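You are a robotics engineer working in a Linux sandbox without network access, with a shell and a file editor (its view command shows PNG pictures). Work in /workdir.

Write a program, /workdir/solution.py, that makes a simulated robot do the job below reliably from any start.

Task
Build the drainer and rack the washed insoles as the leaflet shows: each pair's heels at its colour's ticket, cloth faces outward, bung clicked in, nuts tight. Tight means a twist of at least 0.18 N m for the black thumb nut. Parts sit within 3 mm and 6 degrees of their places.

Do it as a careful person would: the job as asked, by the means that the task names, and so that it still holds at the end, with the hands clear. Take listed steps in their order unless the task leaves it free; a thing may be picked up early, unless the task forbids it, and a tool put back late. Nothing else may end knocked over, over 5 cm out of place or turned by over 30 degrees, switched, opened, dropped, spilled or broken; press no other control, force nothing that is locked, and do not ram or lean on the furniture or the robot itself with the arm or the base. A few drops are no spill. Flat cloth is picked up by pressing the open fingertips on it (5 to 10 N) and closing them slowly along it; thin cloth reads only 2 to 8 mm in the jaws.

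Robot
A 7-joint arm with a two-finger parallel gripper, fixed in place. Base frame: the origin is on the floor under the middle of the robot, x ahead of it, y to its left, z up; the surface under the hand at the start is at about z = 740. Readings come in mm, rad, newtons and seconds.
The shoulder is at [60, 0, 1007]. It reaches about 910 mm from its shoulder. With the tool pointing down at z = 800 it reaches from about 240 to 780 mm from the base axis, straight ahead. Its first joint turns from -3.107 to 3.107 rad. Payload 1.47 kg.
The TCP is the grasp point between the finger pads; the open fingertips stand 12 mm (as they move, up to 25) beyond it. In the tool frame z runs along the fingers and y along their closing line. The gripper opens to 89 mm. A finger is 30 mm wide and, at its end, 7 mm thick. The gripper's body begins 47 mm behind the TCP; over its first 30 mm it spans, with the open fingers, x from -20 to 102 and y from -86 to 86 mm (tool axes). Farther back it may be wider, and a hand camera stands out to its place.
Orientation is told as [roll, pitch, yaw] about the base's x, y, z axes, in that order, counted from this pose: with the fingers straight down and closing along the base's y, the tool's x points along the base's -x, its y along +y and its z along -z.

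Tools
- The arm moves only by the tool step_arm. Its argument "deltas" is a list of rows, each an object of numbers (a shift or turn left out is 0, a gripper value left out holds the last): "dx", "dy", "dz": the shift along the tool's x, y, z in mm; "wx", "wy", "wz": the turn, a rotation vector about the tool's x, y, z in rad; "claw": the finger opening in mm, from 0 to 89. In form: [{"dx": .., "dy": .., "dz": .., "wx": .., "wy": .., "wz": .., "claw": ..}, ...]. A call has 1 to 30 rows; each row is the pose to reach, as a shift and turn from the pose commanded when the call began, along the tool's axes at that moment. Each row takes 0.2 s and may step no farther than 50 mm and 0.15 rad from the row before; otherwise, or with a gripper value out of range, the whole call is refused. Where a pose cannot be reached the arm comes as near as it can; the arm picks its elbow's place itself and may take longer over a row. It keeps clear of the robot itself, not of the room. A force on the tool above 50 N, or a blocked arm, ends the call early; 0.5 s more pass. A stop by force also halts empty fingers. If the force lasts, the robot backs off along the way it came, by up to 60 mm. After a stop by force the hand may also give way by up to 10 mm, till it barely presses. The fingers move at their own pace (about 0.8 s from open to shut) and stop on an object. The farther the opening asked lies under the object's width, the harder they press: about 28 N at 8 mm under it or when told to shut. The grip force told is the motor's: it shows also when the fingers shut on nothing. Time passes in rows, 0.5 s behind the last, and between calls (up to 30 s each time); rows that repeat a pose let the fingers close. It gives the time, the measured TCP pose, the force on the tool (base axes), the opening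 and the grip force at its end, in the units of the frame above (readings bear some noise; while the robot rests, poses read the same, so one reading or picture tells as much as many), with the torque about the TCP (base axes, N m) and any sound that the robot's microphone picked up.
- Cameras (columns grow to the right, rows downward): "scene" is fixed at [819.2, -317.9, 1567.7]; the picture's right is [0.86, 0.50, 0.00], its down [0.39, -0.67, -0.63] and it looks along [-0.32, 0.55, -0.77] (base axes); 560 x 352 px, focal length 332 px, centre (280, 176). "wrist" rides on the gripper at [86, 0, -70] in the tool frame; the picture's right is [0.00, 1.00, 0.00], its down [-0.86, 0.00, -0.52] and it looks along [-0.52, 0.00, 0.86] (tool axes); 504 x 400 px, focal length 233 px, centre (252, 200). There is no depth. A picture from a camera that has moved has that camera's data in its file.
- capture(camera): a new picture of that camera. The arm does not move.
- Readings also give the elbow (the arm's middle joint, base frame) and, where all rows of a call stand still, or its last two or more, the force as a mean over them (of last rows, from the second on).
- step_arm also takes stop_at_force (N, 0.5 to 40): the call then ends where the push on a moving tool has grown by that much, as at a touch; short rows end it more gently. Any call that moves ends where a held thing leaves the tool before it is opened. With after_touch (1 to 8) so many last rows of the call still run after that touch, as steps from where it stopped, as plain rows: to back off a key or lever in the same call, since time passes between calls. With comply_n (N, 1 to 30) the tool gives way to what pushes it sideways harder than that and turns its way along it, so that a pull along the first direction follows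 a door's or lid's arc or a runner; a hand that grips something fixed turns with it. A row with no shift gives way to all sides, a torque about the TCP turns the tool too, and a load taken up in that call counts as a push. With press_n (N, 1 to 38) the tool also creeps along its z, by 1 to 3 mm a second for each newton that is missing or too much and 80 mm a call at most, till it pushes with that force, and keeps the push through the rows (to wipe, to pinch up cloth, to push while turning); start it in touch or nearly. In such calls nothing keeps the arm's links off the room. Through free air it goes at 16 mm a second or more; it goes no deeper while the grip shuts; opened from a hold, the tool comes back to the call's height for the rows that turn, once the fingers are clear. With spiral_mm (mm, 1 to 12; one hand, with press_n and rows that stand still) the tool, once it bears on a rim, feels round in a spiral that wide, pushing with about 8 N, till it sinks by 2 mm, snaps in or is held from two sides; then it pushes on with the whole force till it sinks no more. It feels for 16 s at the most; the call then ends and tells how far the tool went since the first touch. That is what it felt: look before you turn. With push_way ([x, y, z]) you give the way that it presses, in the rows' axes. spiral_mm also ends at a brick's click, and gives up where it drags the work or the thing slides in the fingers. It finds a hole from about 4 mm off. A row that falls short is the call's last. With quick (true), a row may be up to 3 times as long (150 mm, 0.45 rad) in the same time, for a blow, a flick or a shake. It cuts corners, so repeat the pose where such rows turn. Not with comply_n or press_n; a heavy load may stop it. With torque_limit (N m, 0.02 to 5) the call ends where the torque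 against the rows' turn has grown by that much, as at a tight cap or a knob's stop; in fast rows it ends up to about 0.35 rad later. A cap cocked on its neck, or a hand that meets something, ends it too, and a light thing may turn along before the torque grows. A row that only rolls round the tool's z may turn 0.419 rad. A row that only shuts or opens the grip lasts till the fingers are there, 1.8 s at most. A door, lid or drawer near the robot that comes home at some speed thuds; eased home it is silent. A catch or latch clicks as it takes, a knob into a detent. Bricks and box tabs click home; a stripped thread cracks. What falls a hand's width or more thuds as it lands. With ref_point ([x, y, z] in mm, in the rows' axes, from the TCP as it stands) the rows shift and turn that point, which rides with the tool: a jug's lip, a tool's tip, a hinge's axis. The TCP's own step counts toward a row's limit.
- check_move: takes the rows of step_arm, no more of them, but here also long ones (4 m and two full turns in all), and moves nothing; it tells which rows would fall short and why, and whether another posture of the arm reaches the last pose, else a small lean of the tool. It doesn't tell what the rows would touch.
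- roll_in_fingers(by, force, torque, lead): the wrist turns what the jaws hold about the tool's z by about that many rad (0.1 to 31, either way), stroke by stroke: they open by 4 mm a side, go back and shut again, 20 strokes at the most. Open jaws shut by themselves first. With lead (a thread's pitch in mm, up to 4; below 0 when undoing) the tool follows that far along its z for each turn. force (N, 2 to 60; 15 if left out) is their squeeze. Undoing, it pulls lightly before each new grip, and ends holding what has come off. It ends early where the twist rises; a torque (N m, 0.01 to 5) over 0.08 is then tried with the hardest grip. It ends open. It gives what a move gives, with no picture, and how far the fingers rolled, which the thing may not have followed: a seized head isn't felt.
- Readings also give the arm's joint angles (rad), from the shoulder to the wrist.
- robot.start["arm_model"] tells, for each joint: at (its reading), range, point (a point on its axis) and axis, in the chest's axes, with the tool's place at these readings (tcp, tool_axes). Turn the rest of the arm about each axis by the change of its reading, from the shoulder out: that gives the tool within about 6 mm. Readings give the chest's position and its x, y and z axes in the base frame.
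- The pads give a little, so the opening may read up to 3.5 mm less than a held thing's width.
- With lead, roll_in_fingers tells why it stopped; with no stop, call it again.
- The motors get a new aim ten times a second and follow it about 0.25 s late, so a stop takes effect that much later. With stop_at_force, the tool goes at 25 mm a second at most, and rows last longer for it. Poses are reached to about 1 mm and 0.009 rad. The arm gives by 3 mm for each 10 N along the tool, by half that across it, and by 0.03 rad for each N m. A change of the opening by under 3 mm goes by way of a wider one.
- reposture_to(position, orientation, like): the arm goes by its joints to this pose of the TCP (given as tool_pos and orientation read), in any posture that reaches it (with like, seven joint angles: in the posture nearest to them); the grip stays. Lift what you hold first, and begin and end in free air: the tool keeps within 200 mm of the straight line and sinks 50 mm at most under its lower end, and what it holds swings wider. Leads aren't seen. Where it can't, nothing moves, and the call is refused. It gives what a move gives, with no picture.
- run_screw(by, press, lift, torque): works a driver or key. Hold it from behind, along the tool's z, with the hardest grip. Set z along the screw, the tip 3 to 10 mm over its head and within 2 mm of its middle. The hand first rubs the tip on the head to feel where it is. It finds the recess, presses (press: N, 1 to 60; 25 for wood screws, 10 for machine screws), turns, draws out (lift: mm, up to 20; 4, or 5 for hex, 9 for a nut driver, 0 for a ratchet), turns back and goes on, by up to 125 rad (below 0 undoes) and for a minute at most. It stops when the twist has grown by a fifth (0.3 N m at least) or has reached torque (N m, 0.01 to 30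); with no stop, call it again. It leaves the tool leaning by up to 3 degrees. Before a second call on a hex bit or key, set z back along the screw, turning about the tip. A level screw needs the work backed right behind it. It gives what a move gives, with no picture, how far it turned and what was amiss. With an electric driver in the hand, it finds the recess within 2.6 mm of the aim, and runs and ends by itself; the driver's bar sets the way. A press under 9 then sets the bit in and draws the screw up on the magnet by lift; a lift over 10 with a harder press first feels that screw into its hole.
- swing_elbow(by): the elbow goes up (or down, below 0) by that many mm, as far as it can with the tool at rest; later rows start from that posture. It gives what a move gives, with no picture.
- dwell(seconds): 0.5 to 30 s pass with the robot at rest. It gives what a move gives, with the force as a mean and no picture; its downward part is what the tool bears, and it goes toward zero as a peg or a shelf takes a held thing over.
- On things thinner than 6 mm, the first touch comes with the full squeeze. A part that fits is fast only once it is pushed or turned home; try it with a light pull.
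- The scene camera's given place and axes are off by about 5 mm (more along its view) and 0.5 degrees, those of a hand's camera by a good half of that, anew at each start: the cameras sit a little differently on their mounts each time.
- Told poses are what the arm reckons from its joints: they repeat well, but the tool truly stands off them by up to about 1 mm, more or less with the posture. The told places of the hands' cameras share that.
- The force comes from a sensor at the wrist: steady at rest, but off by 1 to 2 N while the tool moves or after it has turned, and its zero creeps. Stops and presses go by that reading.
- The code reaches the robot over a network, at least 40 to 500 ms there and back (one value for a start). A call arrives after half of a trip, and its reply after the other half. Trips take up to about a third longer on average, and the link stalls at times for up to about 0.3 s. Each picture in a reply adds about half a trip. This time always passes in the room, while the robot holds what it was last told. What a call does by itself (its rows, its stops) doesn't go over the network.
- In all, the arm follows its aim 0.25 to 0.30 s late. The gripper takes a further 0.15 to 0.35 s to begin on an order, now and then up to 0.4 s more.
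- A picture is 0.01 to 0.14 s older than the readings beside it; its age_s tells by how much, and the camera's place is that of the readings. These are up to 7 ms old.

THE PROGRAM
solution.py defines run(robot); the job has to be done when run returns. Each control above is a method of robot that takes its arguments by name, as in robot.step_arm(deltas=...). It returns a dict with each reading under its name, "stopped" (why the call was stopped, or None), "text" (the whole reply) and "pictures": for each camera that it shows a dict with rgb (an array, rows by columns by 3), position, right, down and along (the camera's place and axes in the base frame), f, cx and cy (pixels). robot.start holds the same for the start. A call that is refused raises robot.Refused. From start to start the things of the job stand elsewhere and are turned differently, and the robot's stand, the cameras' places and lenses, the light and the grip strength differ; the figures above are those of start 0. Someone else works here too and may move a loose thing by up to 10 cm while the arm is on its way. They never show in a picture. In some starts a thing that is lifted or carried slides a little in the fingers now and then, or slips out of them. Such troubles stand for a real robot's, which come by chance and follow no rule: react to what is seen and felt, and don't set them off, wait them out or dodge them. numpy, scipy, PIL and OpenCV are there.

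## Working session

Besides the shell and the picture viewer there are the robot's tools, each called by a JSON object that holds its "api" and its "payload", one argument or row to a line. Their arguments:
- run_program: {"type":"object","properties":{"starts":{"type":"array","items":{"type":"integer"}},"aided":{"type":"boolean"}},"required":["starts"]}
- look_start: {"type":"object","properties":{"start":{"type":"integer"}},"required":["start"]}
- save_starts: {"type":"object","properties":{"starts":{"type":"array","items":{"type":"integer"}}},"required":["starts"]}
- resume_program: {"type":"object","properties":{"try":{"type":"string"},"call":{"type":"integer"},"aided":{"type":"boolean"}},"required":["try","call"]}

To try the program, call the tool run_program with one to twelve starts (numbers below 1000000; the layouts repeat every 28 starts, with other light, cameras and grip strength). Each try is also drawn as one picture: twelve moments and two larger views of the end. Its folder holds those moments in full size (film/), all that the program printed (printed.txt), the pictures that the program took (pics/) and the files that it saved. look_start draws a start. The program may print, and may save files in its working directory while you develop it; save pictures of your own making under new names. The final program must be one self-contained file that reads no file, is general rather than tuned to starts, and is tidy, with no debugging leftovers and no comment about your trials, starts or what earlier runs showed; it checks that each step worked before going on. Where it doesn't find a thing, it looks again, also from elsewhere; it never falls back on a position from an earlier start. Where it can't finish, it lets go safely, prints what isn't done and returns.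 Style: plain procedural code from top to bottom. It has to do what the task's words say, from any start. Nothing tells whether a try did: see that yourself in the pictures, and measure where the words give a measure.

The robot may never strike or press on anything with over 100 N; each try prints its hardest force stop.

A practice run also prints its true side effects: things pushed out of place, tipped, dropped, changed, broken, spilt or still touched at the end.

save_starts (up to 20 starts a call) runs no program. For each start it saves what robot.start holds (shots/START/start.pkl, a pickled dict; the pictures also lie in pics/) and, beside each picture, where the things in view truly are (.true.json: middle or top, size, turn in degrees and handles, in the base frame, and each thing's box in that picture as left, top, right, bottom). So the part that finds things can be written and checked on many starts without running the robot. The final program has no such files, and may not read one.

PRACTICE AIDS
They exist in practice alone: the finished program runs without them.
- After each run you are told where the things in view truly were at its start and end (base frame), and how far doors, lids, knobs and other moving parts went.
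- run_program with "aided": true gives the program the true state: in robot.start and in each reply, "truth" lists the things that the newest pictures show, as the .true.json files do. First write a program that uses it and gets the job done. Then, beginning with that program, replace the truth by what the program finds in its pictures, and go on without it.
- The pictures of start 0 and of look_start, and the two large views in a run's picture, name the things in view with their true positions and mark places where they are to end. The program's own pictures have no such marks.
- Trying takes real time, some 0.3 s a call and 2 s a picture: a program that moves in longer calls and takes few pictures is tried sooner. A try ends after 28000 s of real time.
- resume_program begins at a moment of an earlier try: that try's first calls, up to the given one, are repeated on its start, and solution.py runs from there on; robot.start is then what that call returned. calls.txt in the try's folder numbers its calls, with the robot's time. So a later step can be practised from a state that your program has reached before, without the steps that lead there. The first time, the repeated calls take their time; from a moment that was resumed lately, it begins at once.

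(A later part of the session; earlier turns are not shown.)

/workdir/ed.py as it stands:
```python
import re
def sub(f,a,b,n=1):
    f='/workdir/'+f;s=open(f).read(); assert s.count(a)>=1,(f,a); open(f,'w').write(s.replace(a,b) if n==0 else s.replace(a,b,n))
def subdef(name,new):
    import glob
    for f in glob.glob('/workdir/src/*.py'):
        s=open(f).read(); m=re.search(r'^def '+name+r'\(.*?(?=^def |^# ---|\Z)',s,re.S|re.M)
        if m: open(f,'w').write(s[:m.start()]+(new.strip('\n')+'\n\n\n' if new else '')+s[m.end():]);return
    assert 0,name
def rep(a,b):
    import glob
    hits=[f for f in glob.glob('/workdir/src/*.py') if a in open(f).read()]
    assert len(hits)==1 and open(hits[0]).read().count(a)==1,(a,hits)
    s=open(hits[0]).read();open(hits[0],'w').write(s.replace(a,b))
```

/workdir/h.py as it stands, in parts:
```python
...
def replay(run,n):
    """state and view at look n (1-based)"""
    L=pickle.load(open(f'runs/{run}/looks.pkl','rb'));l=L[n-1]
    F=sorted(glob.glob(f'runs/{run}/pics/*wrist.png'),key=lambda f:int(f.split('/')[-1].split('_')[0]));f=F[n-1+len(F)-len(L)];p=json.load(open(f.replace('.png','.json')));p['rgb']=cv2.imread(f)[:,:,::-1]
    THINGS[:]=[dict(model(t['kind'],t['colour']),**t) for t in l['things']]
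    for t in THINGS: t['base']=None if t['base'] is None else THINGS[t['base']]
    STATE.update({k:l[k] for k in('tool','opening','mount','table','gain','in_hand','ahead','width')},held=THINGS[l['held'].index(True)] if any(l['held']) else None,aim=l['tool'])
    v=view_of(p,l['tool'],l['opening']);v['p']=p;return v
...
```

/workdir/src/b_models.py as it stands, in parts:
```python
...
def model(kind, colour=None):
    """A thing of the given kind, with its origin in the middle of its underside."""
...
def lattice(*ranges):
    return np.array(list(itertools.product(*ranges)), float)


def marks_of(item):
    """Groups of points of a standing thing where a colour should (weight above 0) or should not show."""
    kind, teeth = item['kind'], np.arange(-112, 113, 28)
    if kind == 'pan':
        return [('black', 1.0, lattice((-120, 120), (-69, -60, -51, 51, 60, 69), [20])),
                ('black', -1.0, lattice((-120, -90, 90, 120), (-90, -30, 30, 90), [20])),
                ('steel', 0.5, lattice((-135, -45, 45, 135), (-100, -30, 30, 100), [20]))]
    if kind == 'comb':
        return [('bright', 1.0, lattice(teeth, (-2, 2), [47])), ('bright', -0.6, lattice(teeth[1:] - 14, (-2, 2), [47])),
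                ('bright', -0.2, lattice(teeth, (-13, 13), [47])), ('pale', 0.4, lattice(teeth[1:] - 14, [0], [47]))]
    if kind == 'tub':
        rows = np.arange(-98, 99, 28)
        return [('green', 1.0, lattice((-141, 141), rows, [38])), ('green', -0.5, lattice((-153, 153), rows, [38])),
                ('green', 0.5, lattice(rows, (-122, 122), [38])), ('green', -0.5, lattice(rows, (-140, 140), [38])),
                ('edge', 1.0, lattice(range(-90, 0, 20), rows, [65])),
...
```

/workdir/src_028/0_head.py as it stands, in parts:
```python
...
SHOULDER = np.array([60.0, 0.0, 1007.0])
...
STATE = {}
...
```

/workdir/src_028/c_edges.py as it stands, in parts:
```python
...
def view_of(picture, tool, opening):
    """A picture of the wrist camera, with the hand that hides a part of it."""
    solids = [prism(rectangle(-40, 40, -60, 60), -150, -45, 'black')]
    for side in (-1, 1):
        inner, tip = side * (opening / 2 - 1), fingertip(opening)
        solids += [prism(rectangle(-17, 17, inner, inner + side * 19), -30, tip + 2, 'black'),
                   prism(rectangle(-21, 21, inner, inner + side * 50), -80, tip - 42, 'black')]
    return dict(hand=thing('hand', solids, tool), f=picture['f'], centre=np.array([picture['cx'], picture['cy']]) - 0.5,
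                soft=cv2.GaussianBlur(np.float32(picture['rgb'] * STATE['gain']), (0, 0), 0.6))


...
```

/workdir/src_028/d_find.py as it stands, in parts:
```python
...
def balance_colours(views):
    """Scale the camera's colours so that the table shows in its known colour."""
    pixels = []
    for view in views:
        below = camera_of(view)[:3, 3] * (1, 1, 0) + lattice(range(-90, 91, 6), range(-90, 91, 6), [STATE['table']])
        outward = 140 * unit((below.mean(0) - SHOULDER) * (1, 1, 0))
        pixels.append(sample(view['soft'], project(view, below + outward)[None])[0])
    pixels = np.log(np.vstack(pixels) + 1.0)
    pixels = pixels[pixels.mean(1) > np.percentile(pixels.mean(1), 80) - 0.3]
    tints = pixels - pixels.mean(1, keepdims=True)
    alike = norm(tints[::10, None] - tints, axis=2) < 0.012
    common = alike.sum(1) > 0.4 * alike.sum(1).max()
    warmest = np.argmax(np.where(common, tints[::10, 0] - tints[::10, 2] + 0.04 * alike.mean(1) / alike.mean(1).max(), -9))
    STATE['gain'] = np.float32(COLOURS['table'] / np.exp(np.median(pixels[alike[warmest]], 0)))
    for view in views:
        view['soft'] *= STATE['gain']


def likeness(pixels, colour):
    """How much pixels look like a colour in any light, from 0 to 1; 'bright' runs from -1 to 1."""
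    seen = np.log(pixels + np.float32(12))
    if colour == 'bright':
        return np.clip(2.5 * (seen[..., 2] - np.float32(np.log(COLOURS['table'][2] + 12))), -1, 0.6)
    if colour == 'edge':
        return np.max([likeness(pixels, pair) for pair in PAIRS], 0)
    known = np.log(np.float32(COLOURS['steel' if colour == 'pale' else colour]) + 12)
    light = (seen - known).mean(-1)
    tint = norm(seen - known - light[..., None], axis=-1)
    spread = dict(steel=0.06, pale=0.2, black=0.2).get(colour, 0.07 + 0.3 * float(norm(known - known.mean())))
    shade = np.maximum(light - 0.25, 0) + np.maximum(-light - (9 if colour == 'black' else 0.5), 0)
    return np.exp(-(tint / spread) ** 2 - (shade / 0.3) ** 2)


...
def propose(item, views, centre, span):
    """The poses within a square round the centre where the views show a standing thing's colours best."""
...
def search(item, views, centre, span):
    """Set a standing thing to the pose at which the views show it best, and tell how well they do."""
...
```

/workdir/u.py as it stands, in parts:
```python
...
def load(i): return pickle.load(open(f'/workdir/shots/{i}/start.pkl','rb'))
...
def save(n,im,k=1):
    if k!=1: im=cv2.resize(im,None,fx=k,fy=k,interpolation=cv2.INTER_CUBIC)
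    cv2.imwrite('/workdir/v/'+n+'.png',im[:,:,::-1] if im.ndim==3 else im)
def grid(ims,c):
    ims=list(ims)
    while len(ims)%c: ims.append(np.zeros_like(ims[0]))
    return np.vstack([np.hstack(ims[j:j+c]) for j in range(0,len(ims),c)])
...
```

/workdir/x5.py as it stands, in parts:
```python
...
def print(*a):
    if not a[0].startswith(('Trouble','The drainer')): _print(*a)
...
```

{"api": "run_program", "payload": {
  "starts": [152,153,154,155,156,157,158,159,160,161,162,163],
  "aided": true
}}

```text
start 152: the program ran to its end; ended at 2169 s after 1034 calls; force stops 0; side effects: none; picture: runs/030_start152/film.png
truly, at the start (base frame, mm): drainer pan middle [457.0, 41.0, 824.0], turned -88.0 degrees; slotted comb middle [492.0, -163.0, 764.0], turned -3.0 degrees; slotted comb middle [513.0, -200.0, 764.0], turned 0.0 degrees; washed grey insole middle [508.0, 344.0, 792.0], turned -90.0 degrees; washed grey insole middle [508.0, 428.0, 792.0], turned -90.0 degrees; grey ticket middle [313.0, -288.0, 764.0], turned -96.0 degrees; washed blue insole middle [508.0, 288.0, 791.0], turned -90.0 degrees; washed blue insole middle [508.0, 484.0, 791.0], turned -90.0 degrees; blue ticket middle [321.0, -200.0, 764.0], turned -96.0 degrees; washed orange insole middle [508.0, 400.0, 789.0], turned -90.0 degrees; washed orange insole middle [508.0, 316.0, 789.0], turned -90.0 degrees; orange ticket middle [308.0, -332.0, 764.0], turned -96.0 degrees; washed purple insole middle [508.0, 456.0, 788.0], turned -90.0 degrees; washed purple insole middle [508.0, 372.0, 788.0], turned -90.0 degrees; purple ticket middle [317.0, -244.0, 764.0], turned -96.0 degrees; carrying handle middle [534.0, -245.0, 746.0], turned 1.0 degrees
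truly, at the end (base frame, mm): drainer pan middle [457.0, 41.0, 824.0], turned -88.0 degrees; slotted comb middle [396.0, 38.0, 772.0], turned -88.0 degrees; slotted comb middle [517.0, 43.0, 772.0], turned 92.0 degrees; washed grey insole middle [469.0, 138.0, 806.0], turned -88.0 degrees; washed grey insole middle [471.0, 111.0, 806.0], turned -88.0 degrees; grey ticket middle [313.0, -288.0, 764.0], turned -96.0 degrees; washed blue insole middle [471.0, 83.0, 805.0], turned -88.0 degrees; washed blue insole middle [472.0, 55.0, 805.0], turned -88.0 degrees; blue ticket middle [321.0, -200.0, 764.0], turned -96.0 degrees; washed orange insole middle [473.0, 27.0, 803.0], turned -88.0 degrees; washed orange insole middle [474.0, -1.0, 803.0], turned -88.0 degrees; orange ticket middle [308.0, -332.0, 764.0], turned -96.0 degrees; washed purple insole middle [475.0, -29.0, 802.0], turned -88.0 degrees; washed purple insole middle [484.0, -57.0, 802.0], turned -88.0 degrees; purple ticket middle [317.0, -244.0, 764.0], turned -96.0 degrees; carrying handle middle [457.0, 40.0, 889.0], turned 92.0 degrees

start 153: the program ran to its end; ended at 3068 s after 1716 calls; force stops 0; side effects: none; picture: runs/030_start153/film.png
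truly, at the start (base frame, mm): drainer pan middle [498.0, 67.0, 824.0], turned -90.0 degrees; slotted comb middle [497.0, -130.0, 764.0], turned -2.0 degrees; slotted comb middle [510.0, -231.0, 764.0], turned 0.0 degrees; washed grey insole middle [549.0, 341.0, 792.0], turned -93.0 degrees; washed grey insole middle [554.0, 424.0, 792.0], turned -93.0 degrees; grey ticket middle [329.0, -222.0, 764.0], turned -93.0 degrees; washed blue insole middle [546.0, 285.0, 791.0], turned -93.0 degrees; washed blue insole middle [557.0, 480.0, 791.0], turned -93.0 degrees; blue ticket middle [334.0, -134.0, 764.0], turned -93.0 degrees; washed orange insole middle [552.0, 397.0, 789.0], turned -93.0 degrees; washed orange insole middle [547.0, 313.0, 789.0], turned -93.0 degrees; orange ticket middle [327.0, -265.0, 764.0], turned -93.0 degrees; washed purple insole middle [556.0, 452.0, 788.0], turned -93.0 degrees; washed purple insole middle [551.0, 369.0, 788.0], turned -93.0 degrees; purple ticket middle [332.0, -178.0, 764.0], turned -93.0 degrees; carrying handle middle [728.0, -413.0, 746.0], turned -97.0 degrees
truly, at the end (base frame, mm): drainer pan middle [492.0, 64.0, 824.0], turned -92.0 degrees; slotted comb middle [431.0, 67.0, 772.0], turned -92.0 degrees; slotted comb middle [551.0, 61.0, 772.0], turned 88.0 degrees; washed grey insole middle [511.0, 160.0, 806.0], turned -93.0 degrees; washed grey insole middle [510.0, 134.0, 806.0], turned -93.0 degrees; grey ticket middle [329.0, -222.0, 764.0], turned -93.0 degrees; washed blue insole middle [508.0, 105.0, 805.0], turned -93.0 degrees; washed blue insole middle [514.0, 77.0, 805.0], turned -93.0 degrees; blue ticket middle [334.0, -134.0, 764.0], turned -93.0 degrees; washed orange insole middle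 [505.0, 50.0, 803.0], turned -93.0 degrees; washed orange insole middle [505.0, 22.0, 803.0], turned -93.0 degrees; orange ticket middle [327.0, -265.0, 764.0], turned -93.0 degrees; washed purple insole middle [671.0, 41.0, 754.0], turned 178.0 degrees; washed purple insole middle [503.0, -34.0, 802.0], turned -92.0 degrees; purple ticket middle [332.0, -178.0, 764.0], turned -93.0 degrees; carrying handle middle [728.0, -413.0, 746.0], turned -97.0 degrees
FAILED purple insole
FAILED black post
Not done: purple insole.

start 154: the program ran to its end; ended at 87 s after 59 calls; force stops 0; side effects: none; picture: runs/030_start154/film.png
truly, at the start (base frame, mm): drainer pan middle [486.0, 100.0, 824.0], turned -170.0 degrees; slotted comb middle [539.0, -104.0, 764.0], turned 0.0 degrees; slotted comb middle [513.0, -153.0, 764.0], turned -4.0 degrees; washed grey insole middle [477.0, 405.0, 792.0], turned -99.0 degrees; washed grey insole middle [491.0, 488.0, 792.0], turned -99.0 degrees; grey ticket middle [329.0, -228.0, 764.0], turned -84.0 degrees; washed blue insole middle [468.0, 350.0, 791.0], turned -99.0 degrees; washed blue insole middle [500.0, 543.0, 791.0], turned -99.0 degrees; blue ticket middle [320.0, -141.0, 764.0], turned -84.0 degrees; washed orange insole middle [486.0, 460.0, 789.0], turned -99.0 degrees; washed orange insole middle [472.0, 378.0, 789.0], turned -99.0 degrees; orange ticket middle [334.0, -272.0, 764.0], turned -84.0 degrees; washed purple insole middle [495.0, 516.0, 788.0], turned -99.0 degrees; washed purple insole middle [481.0, 433.0, 788.0], turned -99.0 degrees; purple ticket middle [325.0, -184.0, 764.0], turned -84.0 degrees; carrying handle middle [636.0, -198.0, 746.0], turned 0.0 degrees
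truly, at the end (base frame, mm): drainer pan middle [486.0, 100.0, 824.0], turned -170.0 degrees; slotted comb middle [539.0, -104.0, 764.0], turned 0.0 degrees; slotted comb middle [513.0, -153.0, 764.0], turned -4.0 degrees; washed grey insole middle [477.0, 405.0, 792.0], turned -99.0 degrees; washed grey insole middle [491.0, 488.0, 792.0], turned -99.0 degrees; grey ticket middle [329.0, -228.0, 764.0], turned -84.0 degrees; washed blue insole middle [468.0, 350.0, 791.0], turned -99.0 degrees; washed blue insole middle [500.0, 543.0, 791.0], turned -99.0 degrees; blue ticket middle [320.0, -141.0, 764.0], turned -84.0 degrees; washed orange insole middle [486.0, 460.0, 789.0], turned -99.0 degrees; washed orange insole middle [472.0, 378.0, 789.0], turned -99.0 degrees; orange ticket middle [334.0, -272.0, 764.0], turned -84.0 degrees; washed purple insole middle [495.0, 516.0, 788.0], turned -99.0 degrees; washed purple insole middle [481.0, 433.0, 788.0], turned -99.0 degrees; purple ticket middle [325.0, -184.0, 764.0], turned -84.0 degrees; carrying handle middle [636.0, -198.0, 746.0], turned 0.0 degrees
Stopped: no pan was found.
Not done: the whole job.

start 155: the program ran to its end; ended at 1614 s after 830 calls; force stops 0; side effects: none; picture: runs/030_start155/film.png
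truly, at the start (base frame, mm): drainer pan middle [410.0, 424.0, 824.0], turned -48.0 degrees; slotted comb middle [553.0, 264.0, 764.0], turned -151.0 degrees; slotted comb middle [569.0, 568.0, 764.0], turned 121.0 degrees; washed grey insole middle [175.0, 603.0, 792.0], turned -54.0 degrees; washed grey insole middle [126.0, 671.0, 792.0], turned -54.0 degrees; grey ticket middle [503.0, 80.0, 764.0], turned -40.0 degrees; washed blue insole middle [208.0, 557.0, 791.0], turned -54.0 degrees; washed blue insole middle [93.0, 716.0, 791.0], turned -54.0 degrees; blue ticket middle [435.0, 136.0, 764.0], turned -40.0 degrees; washed orange insole middle [142.0, 648.0, 789.0], turned -54.0 degrees; washed orange insole middle [191.0, 580.0, 789.0], turned -54.0 degrees; orange ticket middle [537.0, 52.0, 764.0], turned -40.0 degrees; washed purple insole middle [109.0, 694.0, 788.0], turned -54.0 degrees; washed purple insole middle [159.0, 625.0, 788.0], turned -54.0 degrees; purple ticket middle [469.0, 108.0, 764.0], turned -40.0 degrees; carrying handle middle [694.0, 278.0, 746.0], turned 39.0 degrees
truly, at the end (base frame, mm): drainer pan middle [410.0, 424.0, 824.0], turned -48.0 degrees; slotted comb middle [365.0, 383.0, 772.0], turned -48.0 degrees; slotted comb middle [455.0, 463.0, 772.0], turned -48.0 degrees; washed grey insole middle [357.0, 507.0, 806.0], turned -48.0 degrees; washed grey insole middle [375.0, 487.0, 806.0], turned -48.0 degrees; grey ticket middle [503.0, 80.0, 764.0], turned -40.0 degrees; washed blue insole middle [394.0, 465.0, 805.0], turned -48.0 degrees; washed blue insole middle [412.0, 444.0, 805.0], turned -48.0 degrees; blue ticket middle [435.0, 136.0, 764.0], turned -40.0 degrees; washed orange insole middle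 [431.0, 423.0, 803.0], turned -48.0 degrees; washed orange insole middle [450.0, 402.0, 803.0], turned -48.0 degrees; orange ticket middle [537.0, 52.0, 764.0], turned -40.0 degrees; washed purple insole middle [468.0, 382.0, 802.0], turned -48.0 degrees; washed purple insole middle [488.0, 362.0, 802.0], turned -49.0 degrees; purple ticket middle [469.0, 108.0, 764.0], turned -40.0 degrees; carrying handle middle [410.0, 423.0, 889.0], turned 132.0 degrees

start 156: the program ran to its end; ended at 2335 s after 904 calls; force stops 1, the hardest at 50 N; side effects: none; picture: runs/030_start156/film.png
truly, at the start (base frame, mm): drainer pan middle [458.0, 44.0, 824.0], turned -92.0 degrees; slotted comb middle [556.0, -154.0, 764.0], turned -3.0 degrees; slotted comb middle [524.0, -200.0, 764.0], turned 0.0 degrees; washed grey insole middle [494.0, 366.0, 792.0], turned -90.0 degrees; washed grey insole middle [495.0, 450.0, 792.0], turned -90.0 degrees; grey ticket middle [342.0, -269.0, 764.0], turned -85.0 degrees; washed blue insole middle [494.0, 310.0, 791.0], turned -90.0 degrees; washed blue insole middle [495.0, 506.0, 791.0], turned -90.0 degrees; blue ticket middle [334.0, -181.0, 764.0], turned -85.0 degrees; washed orange insole middle [494.0, 422.0, 789.0], turned -90.0 degrees; washed orange insole middle [494.0, 338.0, 789.0], turned -90.0 degrees; orange ticket middle [345.0, -313.0, 764.0], turned -85.0 degrees; washed purple insole middle [495.0, 478.0, 788.0], turned -90.0 degrees; washed purple insole middle [494.0, 394.0, 788.0], turned -90.0 degrees; purple ticket middle [338.0, -225.0, 764.0], turned -85.0 degrees; carrying handle middle [552.0, -252.0, 746.0], turned -1.0 degrees
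truly, at the end (base frame, mm): drainer pan middle [458.0, 44.0, 824.0], turned -92.0 degrees; slotted comb middle [398.0, 47.0, 772.0], turned 88.0 degrees; slotted comb middle [674.0, 176.0, 859.0], turned 16.0 degrees; washed grey insole middle [494.0, 366.0, 792.0], turned -90.0 degrees; washed grey insole middle [495.0, 450.0, 792.0], turned -90.0 degrees; grey ticket middle [330.0, 134.0, 770.0], turned 88.0 degrees; washed blue insole middle [494.0, 310.0, 791.0], turned -90.0 degrees; washed blue insole middle [495.0, 506.0, 791.0], turned -90.0 degrees; blue ticket middle [333.0, -181.0, 764.0], turned -85.0 degrees; washed orange insole middle [494.0, 422.0, 789.0], turned -90.0 degrees; washed orange insole middle [494.0, 338.0, 789.0], turned -90.0 degrees; orange ticket middle [325.0, 21.0, 770.0], turned -93.0 degrees; washed purple insole middle [495.0, 478.0, 788.0], turned -90.0 degrees; washed purple insole middle [494.0, 394.0, 788.0], turned -90.0 degrees; purple ticket middle [337.0, -225.0, 764.0], turned -85.0 degrees; carrying handle middle [552.0, -253.0, 746.0], turned -2.0 degrees
FAILED white comb

start 157: the program ran to its end; ended at 1156 s after 512 calls; force stops 0; side effects: none; picture: runs/030_start157/film.png
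truly, at the start (base frame, mm): drainer pan middle [512.0, 65.0, 824.0], turned -90.0 degrees; slotted comb middle [558.0, -133.0, 764.0], turned -4.0 degrees; slotted comb middle [608.0, -205.0, 764.0], turned 172.0 degrees; washed grey insole middle [488.0, 341.0, 792.0], turned -89.0 degrees; washed grey insole middle [486.0, 425.0, 792.0], turned -89.0 degrees; grey ticket middle [315.0, -191.0, 764.0], turned -97.0 degrees; washed blue insole middle [489.0, 285.0, 791.0], turned -89.0 degrees; washed blue insole middle [485.0, 481.0, 791.0], turned -89.0 degrees; blue ticket middle [326.0, -104.0, 764.0], turned -97.0 degrees; washed orange insole middle [487.0, 397.0, 789.0], turned -89.0 degrees; washed orange insole middle [488.0, 313.0, 789.0], turned -89.0 degrees; orange ticket middle [309.0, -235.0, 764.0], turned -97.0 degrees; washed purple insole middle [486.0, 453.0, 788.0], turned -89.0 degrees; washed purple insole middle [487.0, 369.0, 788.0], turned -89.0 degrees; purple ticket middle [321.0, -147.0, 764.0], turned -97.0 degrees; carrying handle middle [556.0, -264.0, 746.0], turned -1.0 degrees
truly, at the end (base frame, mm): drainer pan middle [512.0, 65.0, 824.0], turned -90.0 degrees; slotted comb middle [572.0, 65.0, 772.0], turned -90.0 degrees; slotted comb middle [452.0, 65.0, 772.0], turned -90.0 degrees; washed grey insole middle [488.0, 341.0, 792.0], turned -89.0 degrees; washed grey insole middle [486.0, 425.0, 792.0], turned -89.0 degrees; grey ticket middle [381.0, 149.0, 770.0], turned 90.0 degrees; washed blue insole middle [489.0, 285.0, 791.0], turned -89.0 degrees; washed blue insole middle [485.0, 481.0, 791.0], turned -89.0 degrees; blue ticket middle [326.0, -103.0, 764.0], turned -98.0 degrees; washed orange insole middle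 [487.0, 397.0, 789.0], turned -89.0 degrees; washed orange insole middle [488.0, 313.0, 789.0], turned -89.0 degrees; orange ticket middle [381.0, 39.0, 770.0], turned 90.0 degrees; washed purple insole middle [486.0, 453.0, 788.0], turned -89.0 degrees; washed purple insole middle [487.0, 369.0, 788.0], turned -89.0 degrees; purple ticket middle [320.0, -147.0, 764.0], turned -98.0 degrees; carrying handle middle [556.0, -264.0, 746.0], turned -1.0 degrees

start 158: the program ran to its end; ended at 988 s after 486 calls; force stops 0; side effects: none; picture: runs/030_start158/film.png
truly, at the start (base frame, mm): drainer pan middle [468.0, 312.0, 824.0], turned -136.0 degrees; slotted comb middle [614.0, 182.0, 764.0], turned 44.0 degrees; slotted comb middle [669.0, 172.0, 764.0], turned 45.0 degrees; washed grey insole middle [216.0, 510.0, 792.0], turned -35.0 degrees; washed grey insole middle [147.0, 558.0, 792.0], turned -35.0 degrees; grey ticket middle [549.0, -10.0, 764.0], turned -44.0 degrees; washed blue insole middle [262.0, 478.0, 791.0], turned -35.0 degrees; washed blue insole middle [100.0, 590.0, 791.0], turned -35.0 degrees; blue ticket middle [487.0, 52.0, 764.0], turned -44.0 degrees; washed orange insole middle [170.0, 542.0, 789.0], turned -35.0 degrees; washed orange insole middle [239.0, 494.0, 789.0], turned -35.0 degrees; orange ticket middle [581.0, -41.0, 764.0], turned -44.0 degrees; washed purple insole middle [124.0, 574.0, 788.0], turned -35.0 degrees; washed purple insole middle [193.0, 526.0, 788.0], turned -35.0 degrees; purple ticket middle [518.0, 21.0, 764.0], turned -44.0 degrees; carrying handle middle [695.0, 133.0, 746.0], turned 43.0 degrees
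truly, at the end (base frame, mm): drainer pan middle [468.0, 312.0, 824.0], turned -136.0 degrees; slotted comb middle [425.0, 355.0, 772.0], turned 45.0 degrees; slotted comb middle [509.0, 270.0, 772.0], turned 44.0 degrees; washed grey insole middle [216.0, 510.0, 792.0], turned -35.0 degrees; washed grey insole middle [147.0, 558.0, 792.0], turned -35.0 degrees; grey ticket middle [436.0, 466.0, 770.0], turned 44.0 degrees; washed blue insole middle [262.0, 478.0, 791.0], turned -35.0 degrees; washed blue insole middle [100.0, 590.0, 791.0], turned -35.0 degrees; blue ticket middle [486.0, 52.0, 764.0], turned -45.0 degrees; washed orange insole middle [170.0, 542.0, 789.0], turned -35.0 degrees; washed orange insole middle [239.0, 494.0, 789.0], turned -35.0 degrees; orange ticket middle [355.0, 387.0, 770.0], turned -136.0 degrees; washed purple insole middle [124.0, 574.0, 788.0], turned -35.0 degrees; washed purple insole middle [193.0, 526.0, 788.0], turned -35.0 degrees; purple ticket middle [518.0, 21.0, 764.0], turned -45.0 degrees; carrying handle middle [695.0, 133.0, 746.0], turned 43.0 degrees

start 159: the program ran to its end; ended at 1231 s after 670 calls; force stops 0; side effects: none; picture: runs/030_start159/film.png
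truly, at the start (base frame, mm): drainer pan middle [509.0, -52.0, 824.0], turned -88.0 degrees; slotted comb middle [505.0, -263.0, 764.0], turned -2.0 degrees; slotted comb middle [513.0, -300.0, 764.0], turned 0.0 degrees; washed grey insole middle [489.0, 248.0, 792.0], turned -92.0 degrees; washed grey insole middle [491.0, 332.0, 792.0], turned -92.0 degrees; grey ticket middle [313.0, -311.0, 764.0], turned -88.0 degrees; washed blue insole middle [488.0, 192.0, 791.0], turned -92.0 degrees; washed blue insole middle [493.0, 388.0, 791.0], turned -92.0 degrees; blue ticket middle [311.0, -223.0, 764.0], turned -88.0 degrees; washed orange insole middle [491.0, 304.0, 789.0], turned -92.0 degrees; washed orange insole middle [488.0, 220.0, 789.0], turned -92.0 degrees; orange ticket middle [314.0, -354.0, 764.0], turned -88.0 degrees; washed purple insole middle [492.0, 360.0, 788.0], turned -92.0 degrees; washed purple insole middle [490.0, 276.0, 788.0], turned -92.0 degrees; purple ticket middle [312.0, -267.0, 764.0], turned -88.0 degrees; carrying handle middle [592.0, -348.0, 746.0], turned -175.0 degrees
truly, at the end (base frame, mm): drainer pan middle [509.0, -52.0, 824.0], turned -88.0 degrees; slotted comb middle [448.0, -54.0, 772.0], turned -88.0 degrees; slotted comb middle [568.0, -50.0, 772.0], turned -89.0 degrees; washed grey insole middle [522.0, 47.0, 806.0], turned -88.0 degrees; washed grey insole middle [522.0, 19.0, 806.0], turned -88.0 degrees; washed blue insole middle [650.0, -34.0, 789.0], turned 92.0 degrees; washed blue insole middle [493.0, 388.0, 791.0], turned -92.0 degrees; washed orange insole middle [491.0, 305.0, 789.0], turned -91.0 degrees; washed orange insole middle [489.0, 221.0, 789.0], turned -91.0 degrees; washed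 purple insole middle [492.0, 361.0, 788.0], turned -91.0 degrees; washed purple insole middle [490.0, 277.0, 788.0], turned -91.0 degrees; carrying handle middle [592.0, -348.0, 746.0], turned -175.0 degrees; black thumb nut middle [407.0, -399.0, 746.0], turned -76.0 degrees; rinse tub middle [490.0, 291.0, 760.0], turned -91.0 degrees
FAILED blue insole
FAILED blue insole
Not done: blue insole.

start 160: the program ran to its end; ended at 773 s after 375 calls; force stops 0; side effects: none; picture: runs/030_start160/film.png
truly, at the start (base frame, mm): drainer pan middle [331.0, 394.0, 824.0], turned -44.0 degrees; slotted comb middle [511.0, 259.0, 764.0], turned -131.0 degrees; slotted comb middle [490.0, 520.0, 764.0], turned 126.0 degrees; washed grey insole middle [173.0, 656.0, 792.0], turned -28.0 degrees; washed grey insole middle [99.0, 696.0, 792.0], turned -28.0 degrees; grey ticket middle [461.0, 74.0, 764.0], turned -38.0 degrees; washed blue insole middle [223.0, 629.0, 791.0], turned -28.0 degrees; washed blue insole middle [50.0, 723.0, 791.0], turned -28.0 degrees; blue ticket middle [392.0, 128.0, 764.0], turned -38.0 degrees; washed orange insole middle [124.0, 683.0, 789.0], turned -28.0 degrees; washed orange insole middle [198.0, 643.0, 789.0], turned -28.0 degrees; orange ticket middle [496.0, 47.0, 764.0], turned -38.0 degrees; washed purple insole middle [75.0, 709.0, 788.0], turned -28.0 degrees; washed purple insole middle [149.0, 669.0, 788.0], turned -28.0 degrees; purple ticket middle [427.0, 101.0, 764.0], turned -38.0 degrees; carrying handle middle [570.0, 247.0, 746.0], turned 44.0 degrees
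truly, at the end (base frame, mm): drainer pan middle [331.0, 394.0, 824.0], turned -44.0 degrees; slotted comb middle [371.0, 437.0, 772.0], turned -44.0 degrees; slotted comb middle [289.0, 350.0, 772.0], turned 136.0 degrees; washed grey insole middle [173.0, 656.0, 792.0], turned -28.0 degrees; washed grey insole middle [99.0, 696.0, 792.0], turned -28.0 degrees; grey ticket middle [377.0, 236.0, 760.0], turned 43.0 degrees; washed blue insole middle [223.0, 629.0, 791.0], turned -28.0 degrees; washed blue insole middle [50.0, 723.0, 791.0], turned -28.0 degrees; blue ticket middle [390.0, 126.0, 764.0], turned -38.0 degrees; washed orange insole middle [124.0, 683.0, 789.0], turned -28.0 degrees; washed orange insole middle [198.0, 643.0, 789.0], turned -28.0 degrees; orange ticket middle [496.0, 47.0, 764.0], turned -37.0 degrees; washed purple insole middle [75.0, 709.0, 788.0], turned -28.0 degrees; washed purple insole middle [149.0, 669.0, 788.0], turned -28.0 degrees; purple ticket middle [426.0, 101.0, 764.0], turned -38.0 degrees; carrying handle middle [570.0, 247.0, 746.0], turned 44.0 degrees
FAILED red bung
FAILED grey ticket

start 161: the program ran to its end; ended at 2464 s after 1249 calls; force stops 0; side effects: none; picture: runs/030_start161/film.png
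truly, at the start (base frame, mm): drainer pan middle [472.0, -57.0, 824.0], turned -175.0 degrees; slotted comb middle [509.0, -252.0, 764.0], turned 0.0 degrees; slotted comb middle [600.0, -290.0, 764.0], turned 178.0 degrees; washed grey insole middle [501.0, 266.0, 792.0], turned -89.0 degrees; washed grey insole middle [499.0, 350.0, 792.0], turned -89.0 degrees; grey ticket middle [335.0, -368.0, 764.0], turned -76.0 degrees; washed blue insole middle [502.0, 210.0, 791.0], turned -89.0 degrees; washed blue insole middle [497.0, 406.0, 791.0], turned -89.0 degrees; blue ticket middle [315.0, -282.0, 764.0], turned -76.0 degrees; washed orange insole middle [499.0, 322.0, 789.0], turned -89.0 degrees; washed orange insole middle [501.0, 238.0, 789.0], turned -89.0 degrees; orange ticket middle [346.0, -411.0, 764.0], turned -76.0 degrees; washed purple insole middle [498.0, 378.0, 788.0], turned -89.0 degrees; washed purple insole middle [500.0, 294.0, 788.0], turned -89.0 degrees; purple ticket middle [325.0, -325.0, 764.0], turned -76.0 degrees; carrying handle middle [636.0, -373.0, 746.0], turned -2.0 degrees
truly, at the end (base frame, mm): drainer pan middle [472.0, -57.0, 824.0], turned -176.0 degrees; slotted comb middle [467.0, 4.0, 772.0], turned 4.0 degrees; slotted comb middle [477.0, -116.0, 772.0], turned -176.0 degrees; washed grey insole middle [571.0, -64.0, 806.0], turned -175.0 degrees; washed grey insole middle [542.0, -63.0, 806.0], turned -175.0 degrees; grey ticket middle [335.0, -368.0, 764.0], turned -76.0 degrees; washed blue insole middle [515.0, -69.0, 805.0], turned -176.0 degrees; washed blue insole middle [487.0, -72.0, 805.0], turned -176.0 degrees; blue ticket middle [315.0, -282.0, 764.0], turned -76.0 degrees; washed orange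 insole middle [458.0, -73.0, 803.0], turned -176.0 degrees; washed orange insole middle [431.0, -76.0, 803.0], turned -176.0 degrees; orange ticket middle [346.0, -411.0, 764.0], turned -76.0 degrees; washed purple insole middle [403.0, -76.0, 802.0], turned -176.0 degrees; washed purple insole middle [376.0, -79.0, 802.0], turned -176.0 degrees; purple ticket middle [325.0, -325.0, 764.0], turned -76.0 degrees; carrying handle middle [471.0, -56.0, 889.0], turned 4.0 degrees

start 162: the program ran to its end; ended at 82 s after 59 calls; force stops 0; side effects: none; picture: runs/030_start162/film.png
truly, at the start (base frame, mm): drainer pan middle [441.0, 105.0, 824.0], turned -88.0 degrees; slotted comb middle [446.0, -83.0, 764.0], turned -2.0 degrees; slotted comb middle [513.0, -150.0, 764.0], turned 0.0 degrees; washed grey insole middle [478.0, 398.0, 792.0], turned -82.0 degrees; washed grey insole middle [467.0, 481.0, 792.0], turned -82.0 degrees; grey ticket middle [348.0, -249.0, 764.0], turned -90.0 degrees; washed blue insole middle [486.0, 342.0, 791.0], turned -82.0 degrees; washed blue insole middle [460.0, 537.0, 791.0], turned -82.0 degrees; blue ticket middle [347.0, -161.0, 764.0], turned -90.0 degrees; washed orange insole middle [471.0, 453.0, 789.0], turned -82.0 degrees; washed orange insole middle [482.0, 370.0, 789.0], turned -82.0 degrees; orange ticket middle [348.0, -293.0, 764.0], turned -90.0 degrees; washed purple insole middle [464.0, 509.0, 788.0], turned -82.0 degrees; washed purple insole middle [475.0, 426.0, 788.0], turned -82.0 degrees; purple ticket middle [347.0, -205.0, 764.0], turned -90.0 degrees; carrying handle middle [567.0, -196.0, 746.0], turned 2.0 degrees
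truly, at the end (base frame, mm): drainer pan middle [441.0, 105.0, 824.0], turned -88.0 degrees; slotted comb middle [446.0, -83.0, 764.0], turned -2.0 degrees; slotted comb middle [513.0, -150.0, 764.0], turned 0.0 degrees; washed grey insole middle [478.0, 398.0, 792.0], turned -82.0 degrees; washed grey insole middle [467.0, 481.0, 792.0], turned -82.0 degrees; grey ticket middle [348.0, -249.0, 764.0], turned -90.0 degrees; washed blue insole middle [486.0, 342.0, 791.0], turned -82.0 degrees; washed blue insole middle [460.0, 537.0, 791.0], turned -82.0 degrees; blue ticket middle [347.0, -161.0, 764.0], turned -90.0 degrees; washed orange insole middle [471.0, 453.0, 789.0], turned -82.0 degrees; washed orange insole middle [482.0, 370.0, 789.0], turned -82.0 degrees; orange ticket middle [348.0, -293.0, 764.0], turned -90.0 degrees; washed purple insole middle [464.0, 509.0, 788.0], turned -82.0 degrees; washed purple insole middle [475.0, 426.0, 788.0], turned -82.0 degrees; purple ticket middle [347.0, -205.0, 764.0], turned -90.0 degrees; carrying handle middle [567.0, -196.0, 746.0], turned 2.0 degrees
Stopped: no pan was found.
Not done: the whole job.

start 163: the program ran to its end; ended at 2616 s after 1382 calls; force stops 0; side effects: none; picture: runs/030_start163/film.png
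truly, at the start (base frame, mm): drainer pan middle [451.0, 311.0, 824.0], turned -51.0 degrees; slotted comb middle [624.0, 188.0, 764.0], turned 40.0 degrees; slotted comb middle [654.0, 150.0, 764.0], turned 48.0 degrees; washed grey insole middle [219.0, 496.0, 792.0], turned -44.0 degrees; washed grey insole middle [158.0, 554.0, 792.0], turned -44.0 degrees; grey ticket middle [575.0, -41.0, 764.0], turned -43.0 degrees; washed blue insole middle [259.0, 457.0, 791.0], turned -44.0 degrees; washed blue insole middle [118.0, 593.0, 791.0], turned -44.0 degrees; blue ticket middle [511.0, 19.0, 764.0], turned -43.0 degrees; washed orange insole middle [178.0, 535.0, 789.0], turned -44.0 degrees; washed orange insole middle [239.0, 476.0, 789.0], turned -44.0 degrees; orange ticket middle [607.0, -72.0, 764.0], turned -43.0 degrees; washed purple insole middle [138.0, 574.0, 788.0], turned -44.0 degrees; washed purple insole middle [199.0, 515.0, 788.0], turned -44.0 degrees; purple ticket middle [543.0, -11.0, 764.0], turned -43.0 degrees; carrying handle middle [702.0, 133.0, 746.0], turned 44.0 degrees
truly, at the end (base frame, mm): drainer pan middle [451.0, 311.0, 824.0], turned -51.0 degrees; slotted comb middle [404.0, 272.0, 772.0], turned -51.0 degrees; slotted comb middle [498.0, 348.0, 772.0], turned -51.0 degrees; washed grey insole middle [400.0, 396.0, 806.0], turned -51.0 degrees; washed grey insole middle [419.0, 374.0, 806.0], turned -51.0 degrees; grey ticket middle [575.0, -41.0, 764.0], turned -43.0 degrees; washed blue insole middle [437.0, 353.0, 805.0], turned -51.0 degrees; washed blue insole middle [454.0, 331.0, 805.0], turned -51.0 degrees; blue ticket middle [511.0, 19.0, 764.0], turned -43.0 degrees; washed orange insole middle [472.0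, 310.0, 803.0], turned -51.0 degrees; washed orange insole middle [490.0, 288.0, 803.0], turned -51.0 degrees; orange ticket middle [607.0, -72.0, 764.0], turned -43.0 degrees; washed purple insole middle [506.0, 266.0, 802.0], turned -51.0 degrees; washed purple insole middle [525.0, 245.0, 802.0], turned -51.0 degrees; purple ticket middle [543.0, -11.0, 764.0], turned -43.0 degrees; carrying handle middle [451.0, 311.0, 889.0], turned -51.0 degrees
```

```bash
cd /workdir && export OMP_NUM_THREADS=1; cat runs/030_start154/log.txt runs/030_start162/log.txt | cut -c1-120; python - <<'E'
exec(open('h.py').read())
ims=[]
for r in ('030_start154','030_start162'):
    print(pickle.load(open(f'runs/{r}/looks.pkl','rb'))[6]['gain'])
    for n in (1,2,3): ims.append(replay(r,n)['p']['rgb'])
save('a',grid(ims,3),.8)
E
```

```text
  16   5   19 found pan 0.07 530.0 -247.7 740.0 141.16 1.00
  37  12   47 found pan 0.08 323.6 -110.0 740.0 -84.67 1.00
  58  19   80 found pan 0.08 323.6 -110.0 740.0 -84.67 1.00
  58  19   80  STOPPED no pan was found
  60  19   87 END cpu 11.87
  16   5   18 found pan 0.08 396.6 -384.0 740.0 -148.19 1.00
  37  12   44 found pan 0.06 390.9 -382.0 740.0 -149.48 1.00
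  58  19   75 found pan 0.05 392.9 -380.1 740.0 -150.82 1.00
  58  19   75  STOPPED no pan was found
  60  19   82 END cpu 11.42
[1.21 1.31 1.39]
[1.28 1.41 1.64]
```

View /workdir/v/a.png

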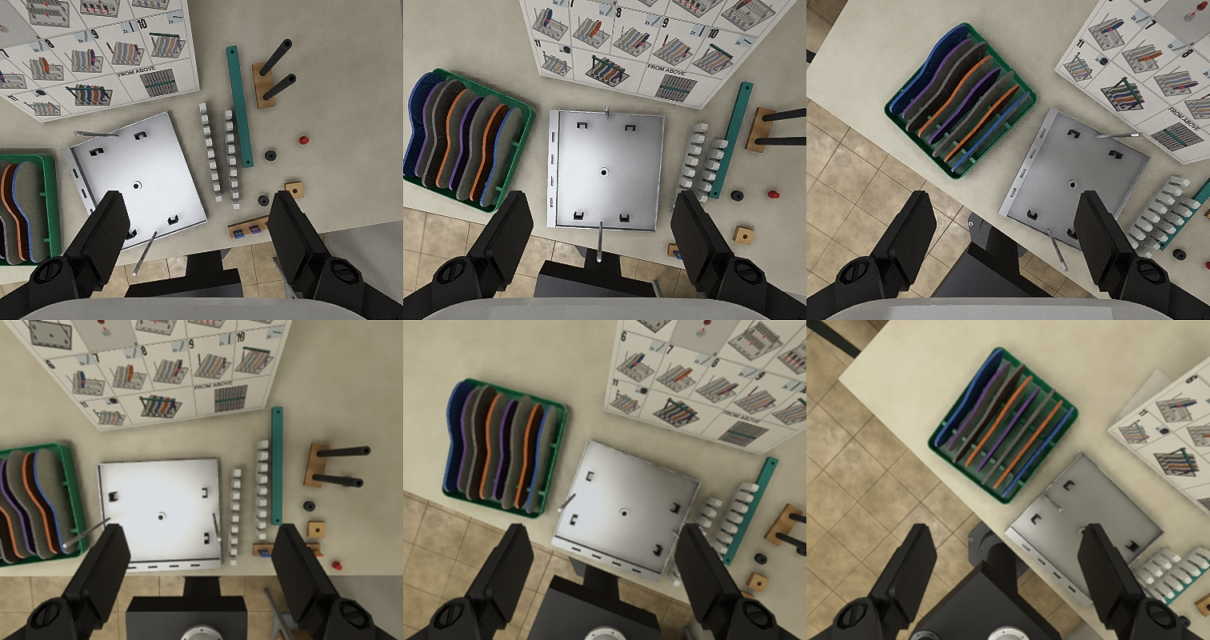

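```bash
cd /workdir && export OMP_NUM_THREADS=1 && cat > t53.py <<'E'
exec(open('h.py').read())
import collections
S={}
for r in sorted(glob.glob('runs/0[1-9]*/log.txt')):
    if int(r[5:8])>=15 and 'found pan' in open(r).read(): S[r.split('/')[1].split('start')[1]]=r.split('/')[1]
pickle.dump(S,open('v/S.pkl','wb'));print(len(S))
F=collections.defaultdict(list);G=[]
for s,r in S.items():
    for l in open(f'runs/{r}/log.txt'):
        w=l.split()
        if len(w)>5 and w[3]=='found': F[w[4]].append((float(w[5]),s))
    G.append((round(float(pickle.load(open(f'runs/{r}/looks.pkl','rb'))[6]['gain'].mean()),2),s))
for k,v in F.items(): print(k,np.median([a for a,_ in v]),' '.join(f'{a}@{b}' for a,b in sorted(v)[:10]))
G.sort();print(G[:6],G[len(G)//2],G[-10:])
E
python t53.py
```

```text
77
pan 0.51 0.04@134 0.04@134 0.04@134 0.05@162 0.05@35 0.06@162 0.07@154 0.08@154 0.08@154 0.08@162
leaflet 0.23 0.13@136 0.14@23 0.14@6 0.16@133 0.16@135 0.16@137 0.17@163 0.17@32 0.18@0 0.18@12
tub 0.5 0.22@120 0.25@6 0.27@147 0.34@1 0.34@112 0.34@146 0.35@109 0.36@138 0.36@21 0.36@23
stand 0.54 0.43@109 0.45@160 0.45@32 0.46@22 0.46@7 0.47@159 0.49@1 0.49@12 0.49@142 0.49@15
strip 0.37 0.1@152 0.23@109 0.25@134 0.26@133 0.28@138 0.3@3 0.31@135 0.31@152 0.31@160 0.31@28
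handle 0.37 0.19@28 0.24@150 0.25@12 0.25@22 0.26@135 0.26@160 0.27@109 0.27@134 0.29@133 0.29@163
bung 0.55 0.01@134 0.12@17 0.33@160 0.35@10 0.39@3 0.42@104 0.42@109 0.44@143 0.44@22 0.44@31
block 0.42 0.31@109 0.32@135 0.34@15 0.34@160 0.34@32 0.35@10 0.35@133 0.36@141 0.36@28 0.37@113
comb 0.61 0.2@146 0.42@133 0.42@160 0.43@146 0.43@15 0.45@109 0.45@32 0.46@15 0.47@109 0.47@133
nut 0.65 0.5@138 0.53@10 0.53@160 0.54@135 0.54@160 0.55@109 0.55@133 0.55@133 0.55@135 0.55@15
ticket 0.35 0.35@23
[(0.97, '112'), (0.97, '8'), (0.97, '9'), (0.98, '10'), (1.0, '144'), (1.0, '145')] (1.1, '142') [(1.25, '7'), (1.3, '154'), (1.31, '27'), (1.32, '117'), (1.34, '146'), (1.34, '30'), (1.37, '151'), (1.42, '114'), (1.44, '162'), (1.44, '35')]
```

{"api": "save_starts", "payload": {
  "starts": [200,201,202,203,204,205,206,207,208,209,210,211,212,213,214,215,216,217,218,219]
}}

```text
shots/200: start.pkl, pics/000_scene.true.json, pics/000_wrist.true.json
shots/201: start.pkl, pics/000_scene.true.json, pics/000_wrist.true.json
shots/202: start.pkl, pics/000_scene.true.json, pics/000_wrist.true.json
shots/203: start.pkl, pics/000_scene.true.json, pics/000_wrist.true.json
shots/204: start.pkl, pics/000_scene.true.json, pics/000_wrist.true.json
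shots/205: start.pkl, pics/000_scene.true.json, pics/000_wrist.true.json
shots/206: start.pkl, pics/000_scene.true.json, pics/000_wrist.true.json
shots/207: start.pkl, pics/000_scene.true.json, pics/000_wrist.true.json
shots/208: start.pkl, pics/000_scene.true.json, pics/000_wrist.true.json
shots/209: start.pkl, pics/000_scene.true.json, pics/000_wrist.true.json
shots/210: start.pkl, pics/000_scene.true.json, pics/000_wrist.true.json
shots/211: start.pkl, pics/000_scene.true.json, pics/000_wrist.true.json
shots/212: start.pkl, pics/000_scene.true.json, pics/000_wrist.true.json
shots/213: start.pkl, pics/000_scene.true.json, pics/000_wrist.true.json
shots/214: start.pkl, pics/000_scene.true.json, pics/000_wrist.true.json
shots/215: start.pkl, pics/000_scene.true.json, pics/000_wrist.true.json
shots/216: start.pkl, pics/000_scene.true.json, pics/000_wrist.true.json
shots/217: start.pkl, pics/000_scene.true.json, pics/000_wrist.true.json
shots/218: start.pkl, pics/000_scene.true.json, pics/000_wrist.true.json
shots/219: start.pkl, pics/000_scene.true.json, pics/000_wrist.true.json
```

```bash
cd /workdir && export OMP_NUM_THREADS=1 && cat > t54.py <<'E'
exec(open('h.py').read())
S=pickle.load(open('v/S.pkl','rb'));TP={'154':(486,100),'162':(441,105)}
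ks=list(S) if sys.argv[1]=='all' else list(S)[int(sys.argv[1])::2] if len(sys.argv[1])==1 else sys.argv[1].split(',')
for s in ks:
    r=S[s];L=pickle.load(open(f'runs/{r}/looks.pkl','rb'))
    tp=TP.get(s) or L[-1]['things'][0]['pose'][:2,3]
    V=[replay(r,n) for n in range(1,6)];balance_colours(V);pan=model('pan');ah=STATE['ahead']
    c=SHOULDER+400*np.array([np.cos(ah),np.sin(ah),0]);P=propose(pan,V,c,760);sc=search(pan,V,c,760)
    ok=[p[0] for p in P if norm(p[1][:2,3]-tp)<20];bad=[p[0] for p in P if norm(p[1][:2,3]-tp)>=20]
    print(s,'true %.2f false %.2f'%(max(ok,default=0),max(bad,default=0)),'score %.2f edges %.2f err %.0f'%(sc,STATE['tried'][0][3],norm(pan['pose'][:2,3]-tp)),flush=True)
E
python t54.py 154,162,134,35,151,9
python - <<'E'
from ed import *
rep('''        return [('black', 1.0, lattice((-120, 120), (-69, -60, -51, 51, 60, 69), [20])),
                ('black', -1.0, lattice((-120, -90, 90, 120), (-90, -30, 30, 90), [20])),
''','''        return [('speck', 1.0, lattice((-120, 120), (-69, -60, -51, 51, 60, 69), [20])),
                ('speck', -1.5, lattice((-120, -90, -45, 45, 90, 120), (-90, -30, 30, 90), [20])),
''')
rep('''    if colour == 'edge':
''','''    if colour == 'speck':
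        return np.clip(cv2.morphologyEx(seen[..., 1], cv2.MORPH_BLACKHAT, None, iterations=9) / 0.7 - 0.15, 0, 1)
    if colour == 'edge':
''')
rep('''    shade = np.maximum(light - 0.25, 0) + np.maximum(-light - (9 if colour == 'black' else 0.5), 0)
''','''    shade = light - np.clip(light, -9 if colour == 'black' else -0.5, 9 if colour == 'steel' else 0.25)
''')
rep('''                soft=cv2.GaussianBlur(np.float32(picture['rgb'] * STATE['gain']), (0, 0), 0.6))
''','''                soft=cv2.GaussianBlur(balanced(picture['rgb']), (0, 0), 0.6))


def balanced(pixels):
    """Colours with the camera's cast taken out; glare stays white."""
    return np.float32(np.minimum(pixels * STATE['gain'], 255 * STATE['gain'].min()))
''')
rep("view['soft'] *= STATE['gain']","view['soft'] = balanced(view['soft'])")
E
(python t54.py 0 > v/o1.txt &); python t54.py 1 > v/o2.txt; sleep 8; cat v/o1.txt v/o2.txt | sort -k7,7n | head -12; cat v/o1.txt v/o2.txt | awk '{print $3-$5,$0}' | sort -n | head -6; cat v/o1.txt v/o2.txt | sort -k11,11n | tail -3
```

```text
154 true 0.00 false 0.64 score 0.07 edges 0.11 err 350
162 true 0.00 false 0.62 score 0.08 edges 0.14 err 491
134 true 0.00 false 0.96 score 0.68 edges 0.71 err 88
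35 true 0.00 false 0.48 score 0.05 edges 0.10 err 1003
151 true 1.08 false 0.64 score 0.69 edges 0.63 err 4
9 true 0.91 false 0.59 score 0.66 edges 0.73 err 1
141 true 0.79 false 0.57 score 0.34 edges 0.43 err 6
163 true 1.12 false 0.59 score 0.39 edges 0.34 err 3
162 true 0.74 false 0.66 score 0.41 edges 0.56 err 5
20 true 1.11 false 0.63 score 0.47 edges 0.43 err 1
135 true 1.06 false 0.59 score 0.48 edges 0.46 err 3
149 true 1.08 false 0.63 score 0.48 edges 0.45 err 4
138 true 0.97 false 0.71 score 0.49 edges 0.51 err 6
152 true 0.86 false 0.67 score 0.49 edges 0.57 err 6
153 true 1.08 false 0.75 score 0.49 edges 0.45 err 8
31 true 1.08 false 0.65 score 0.49 edges 0.46 err 6
7 true 1.03 false 0.73 score 0.49 edges 0.48 err 5
156 true 1.02 false 0.59 score 0.50 edges 0.49 err 6
-1.1 134 true 0.00 false 1.10 score 0.78 edges 0.71 err 88
0.08 162 true 0.74 false 0.66 score 0.41 edges 0.56 err 5
0.11 35 true 0.67 false 0.56 score 0.52 edges 0.77 err 4
0.13 13 true 0.92 false 0.79 score 0.54 edges 0.59 err 3
0.18 154 true 0.86 false 0.68 score 0.55 edges 0.64 err 3
0.19 152 true 0.86 false 0.67 score 0.49 edges 0.57 err 6
8 true 1.20 false 0.63 score 0.65 edges 0.54 err 6
153 true 1.08 false 0.75 score 0.49 edges 0.45 err 8
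134 true 0.00 false 1.10 score 0.78 edges 0.71 err 88
```

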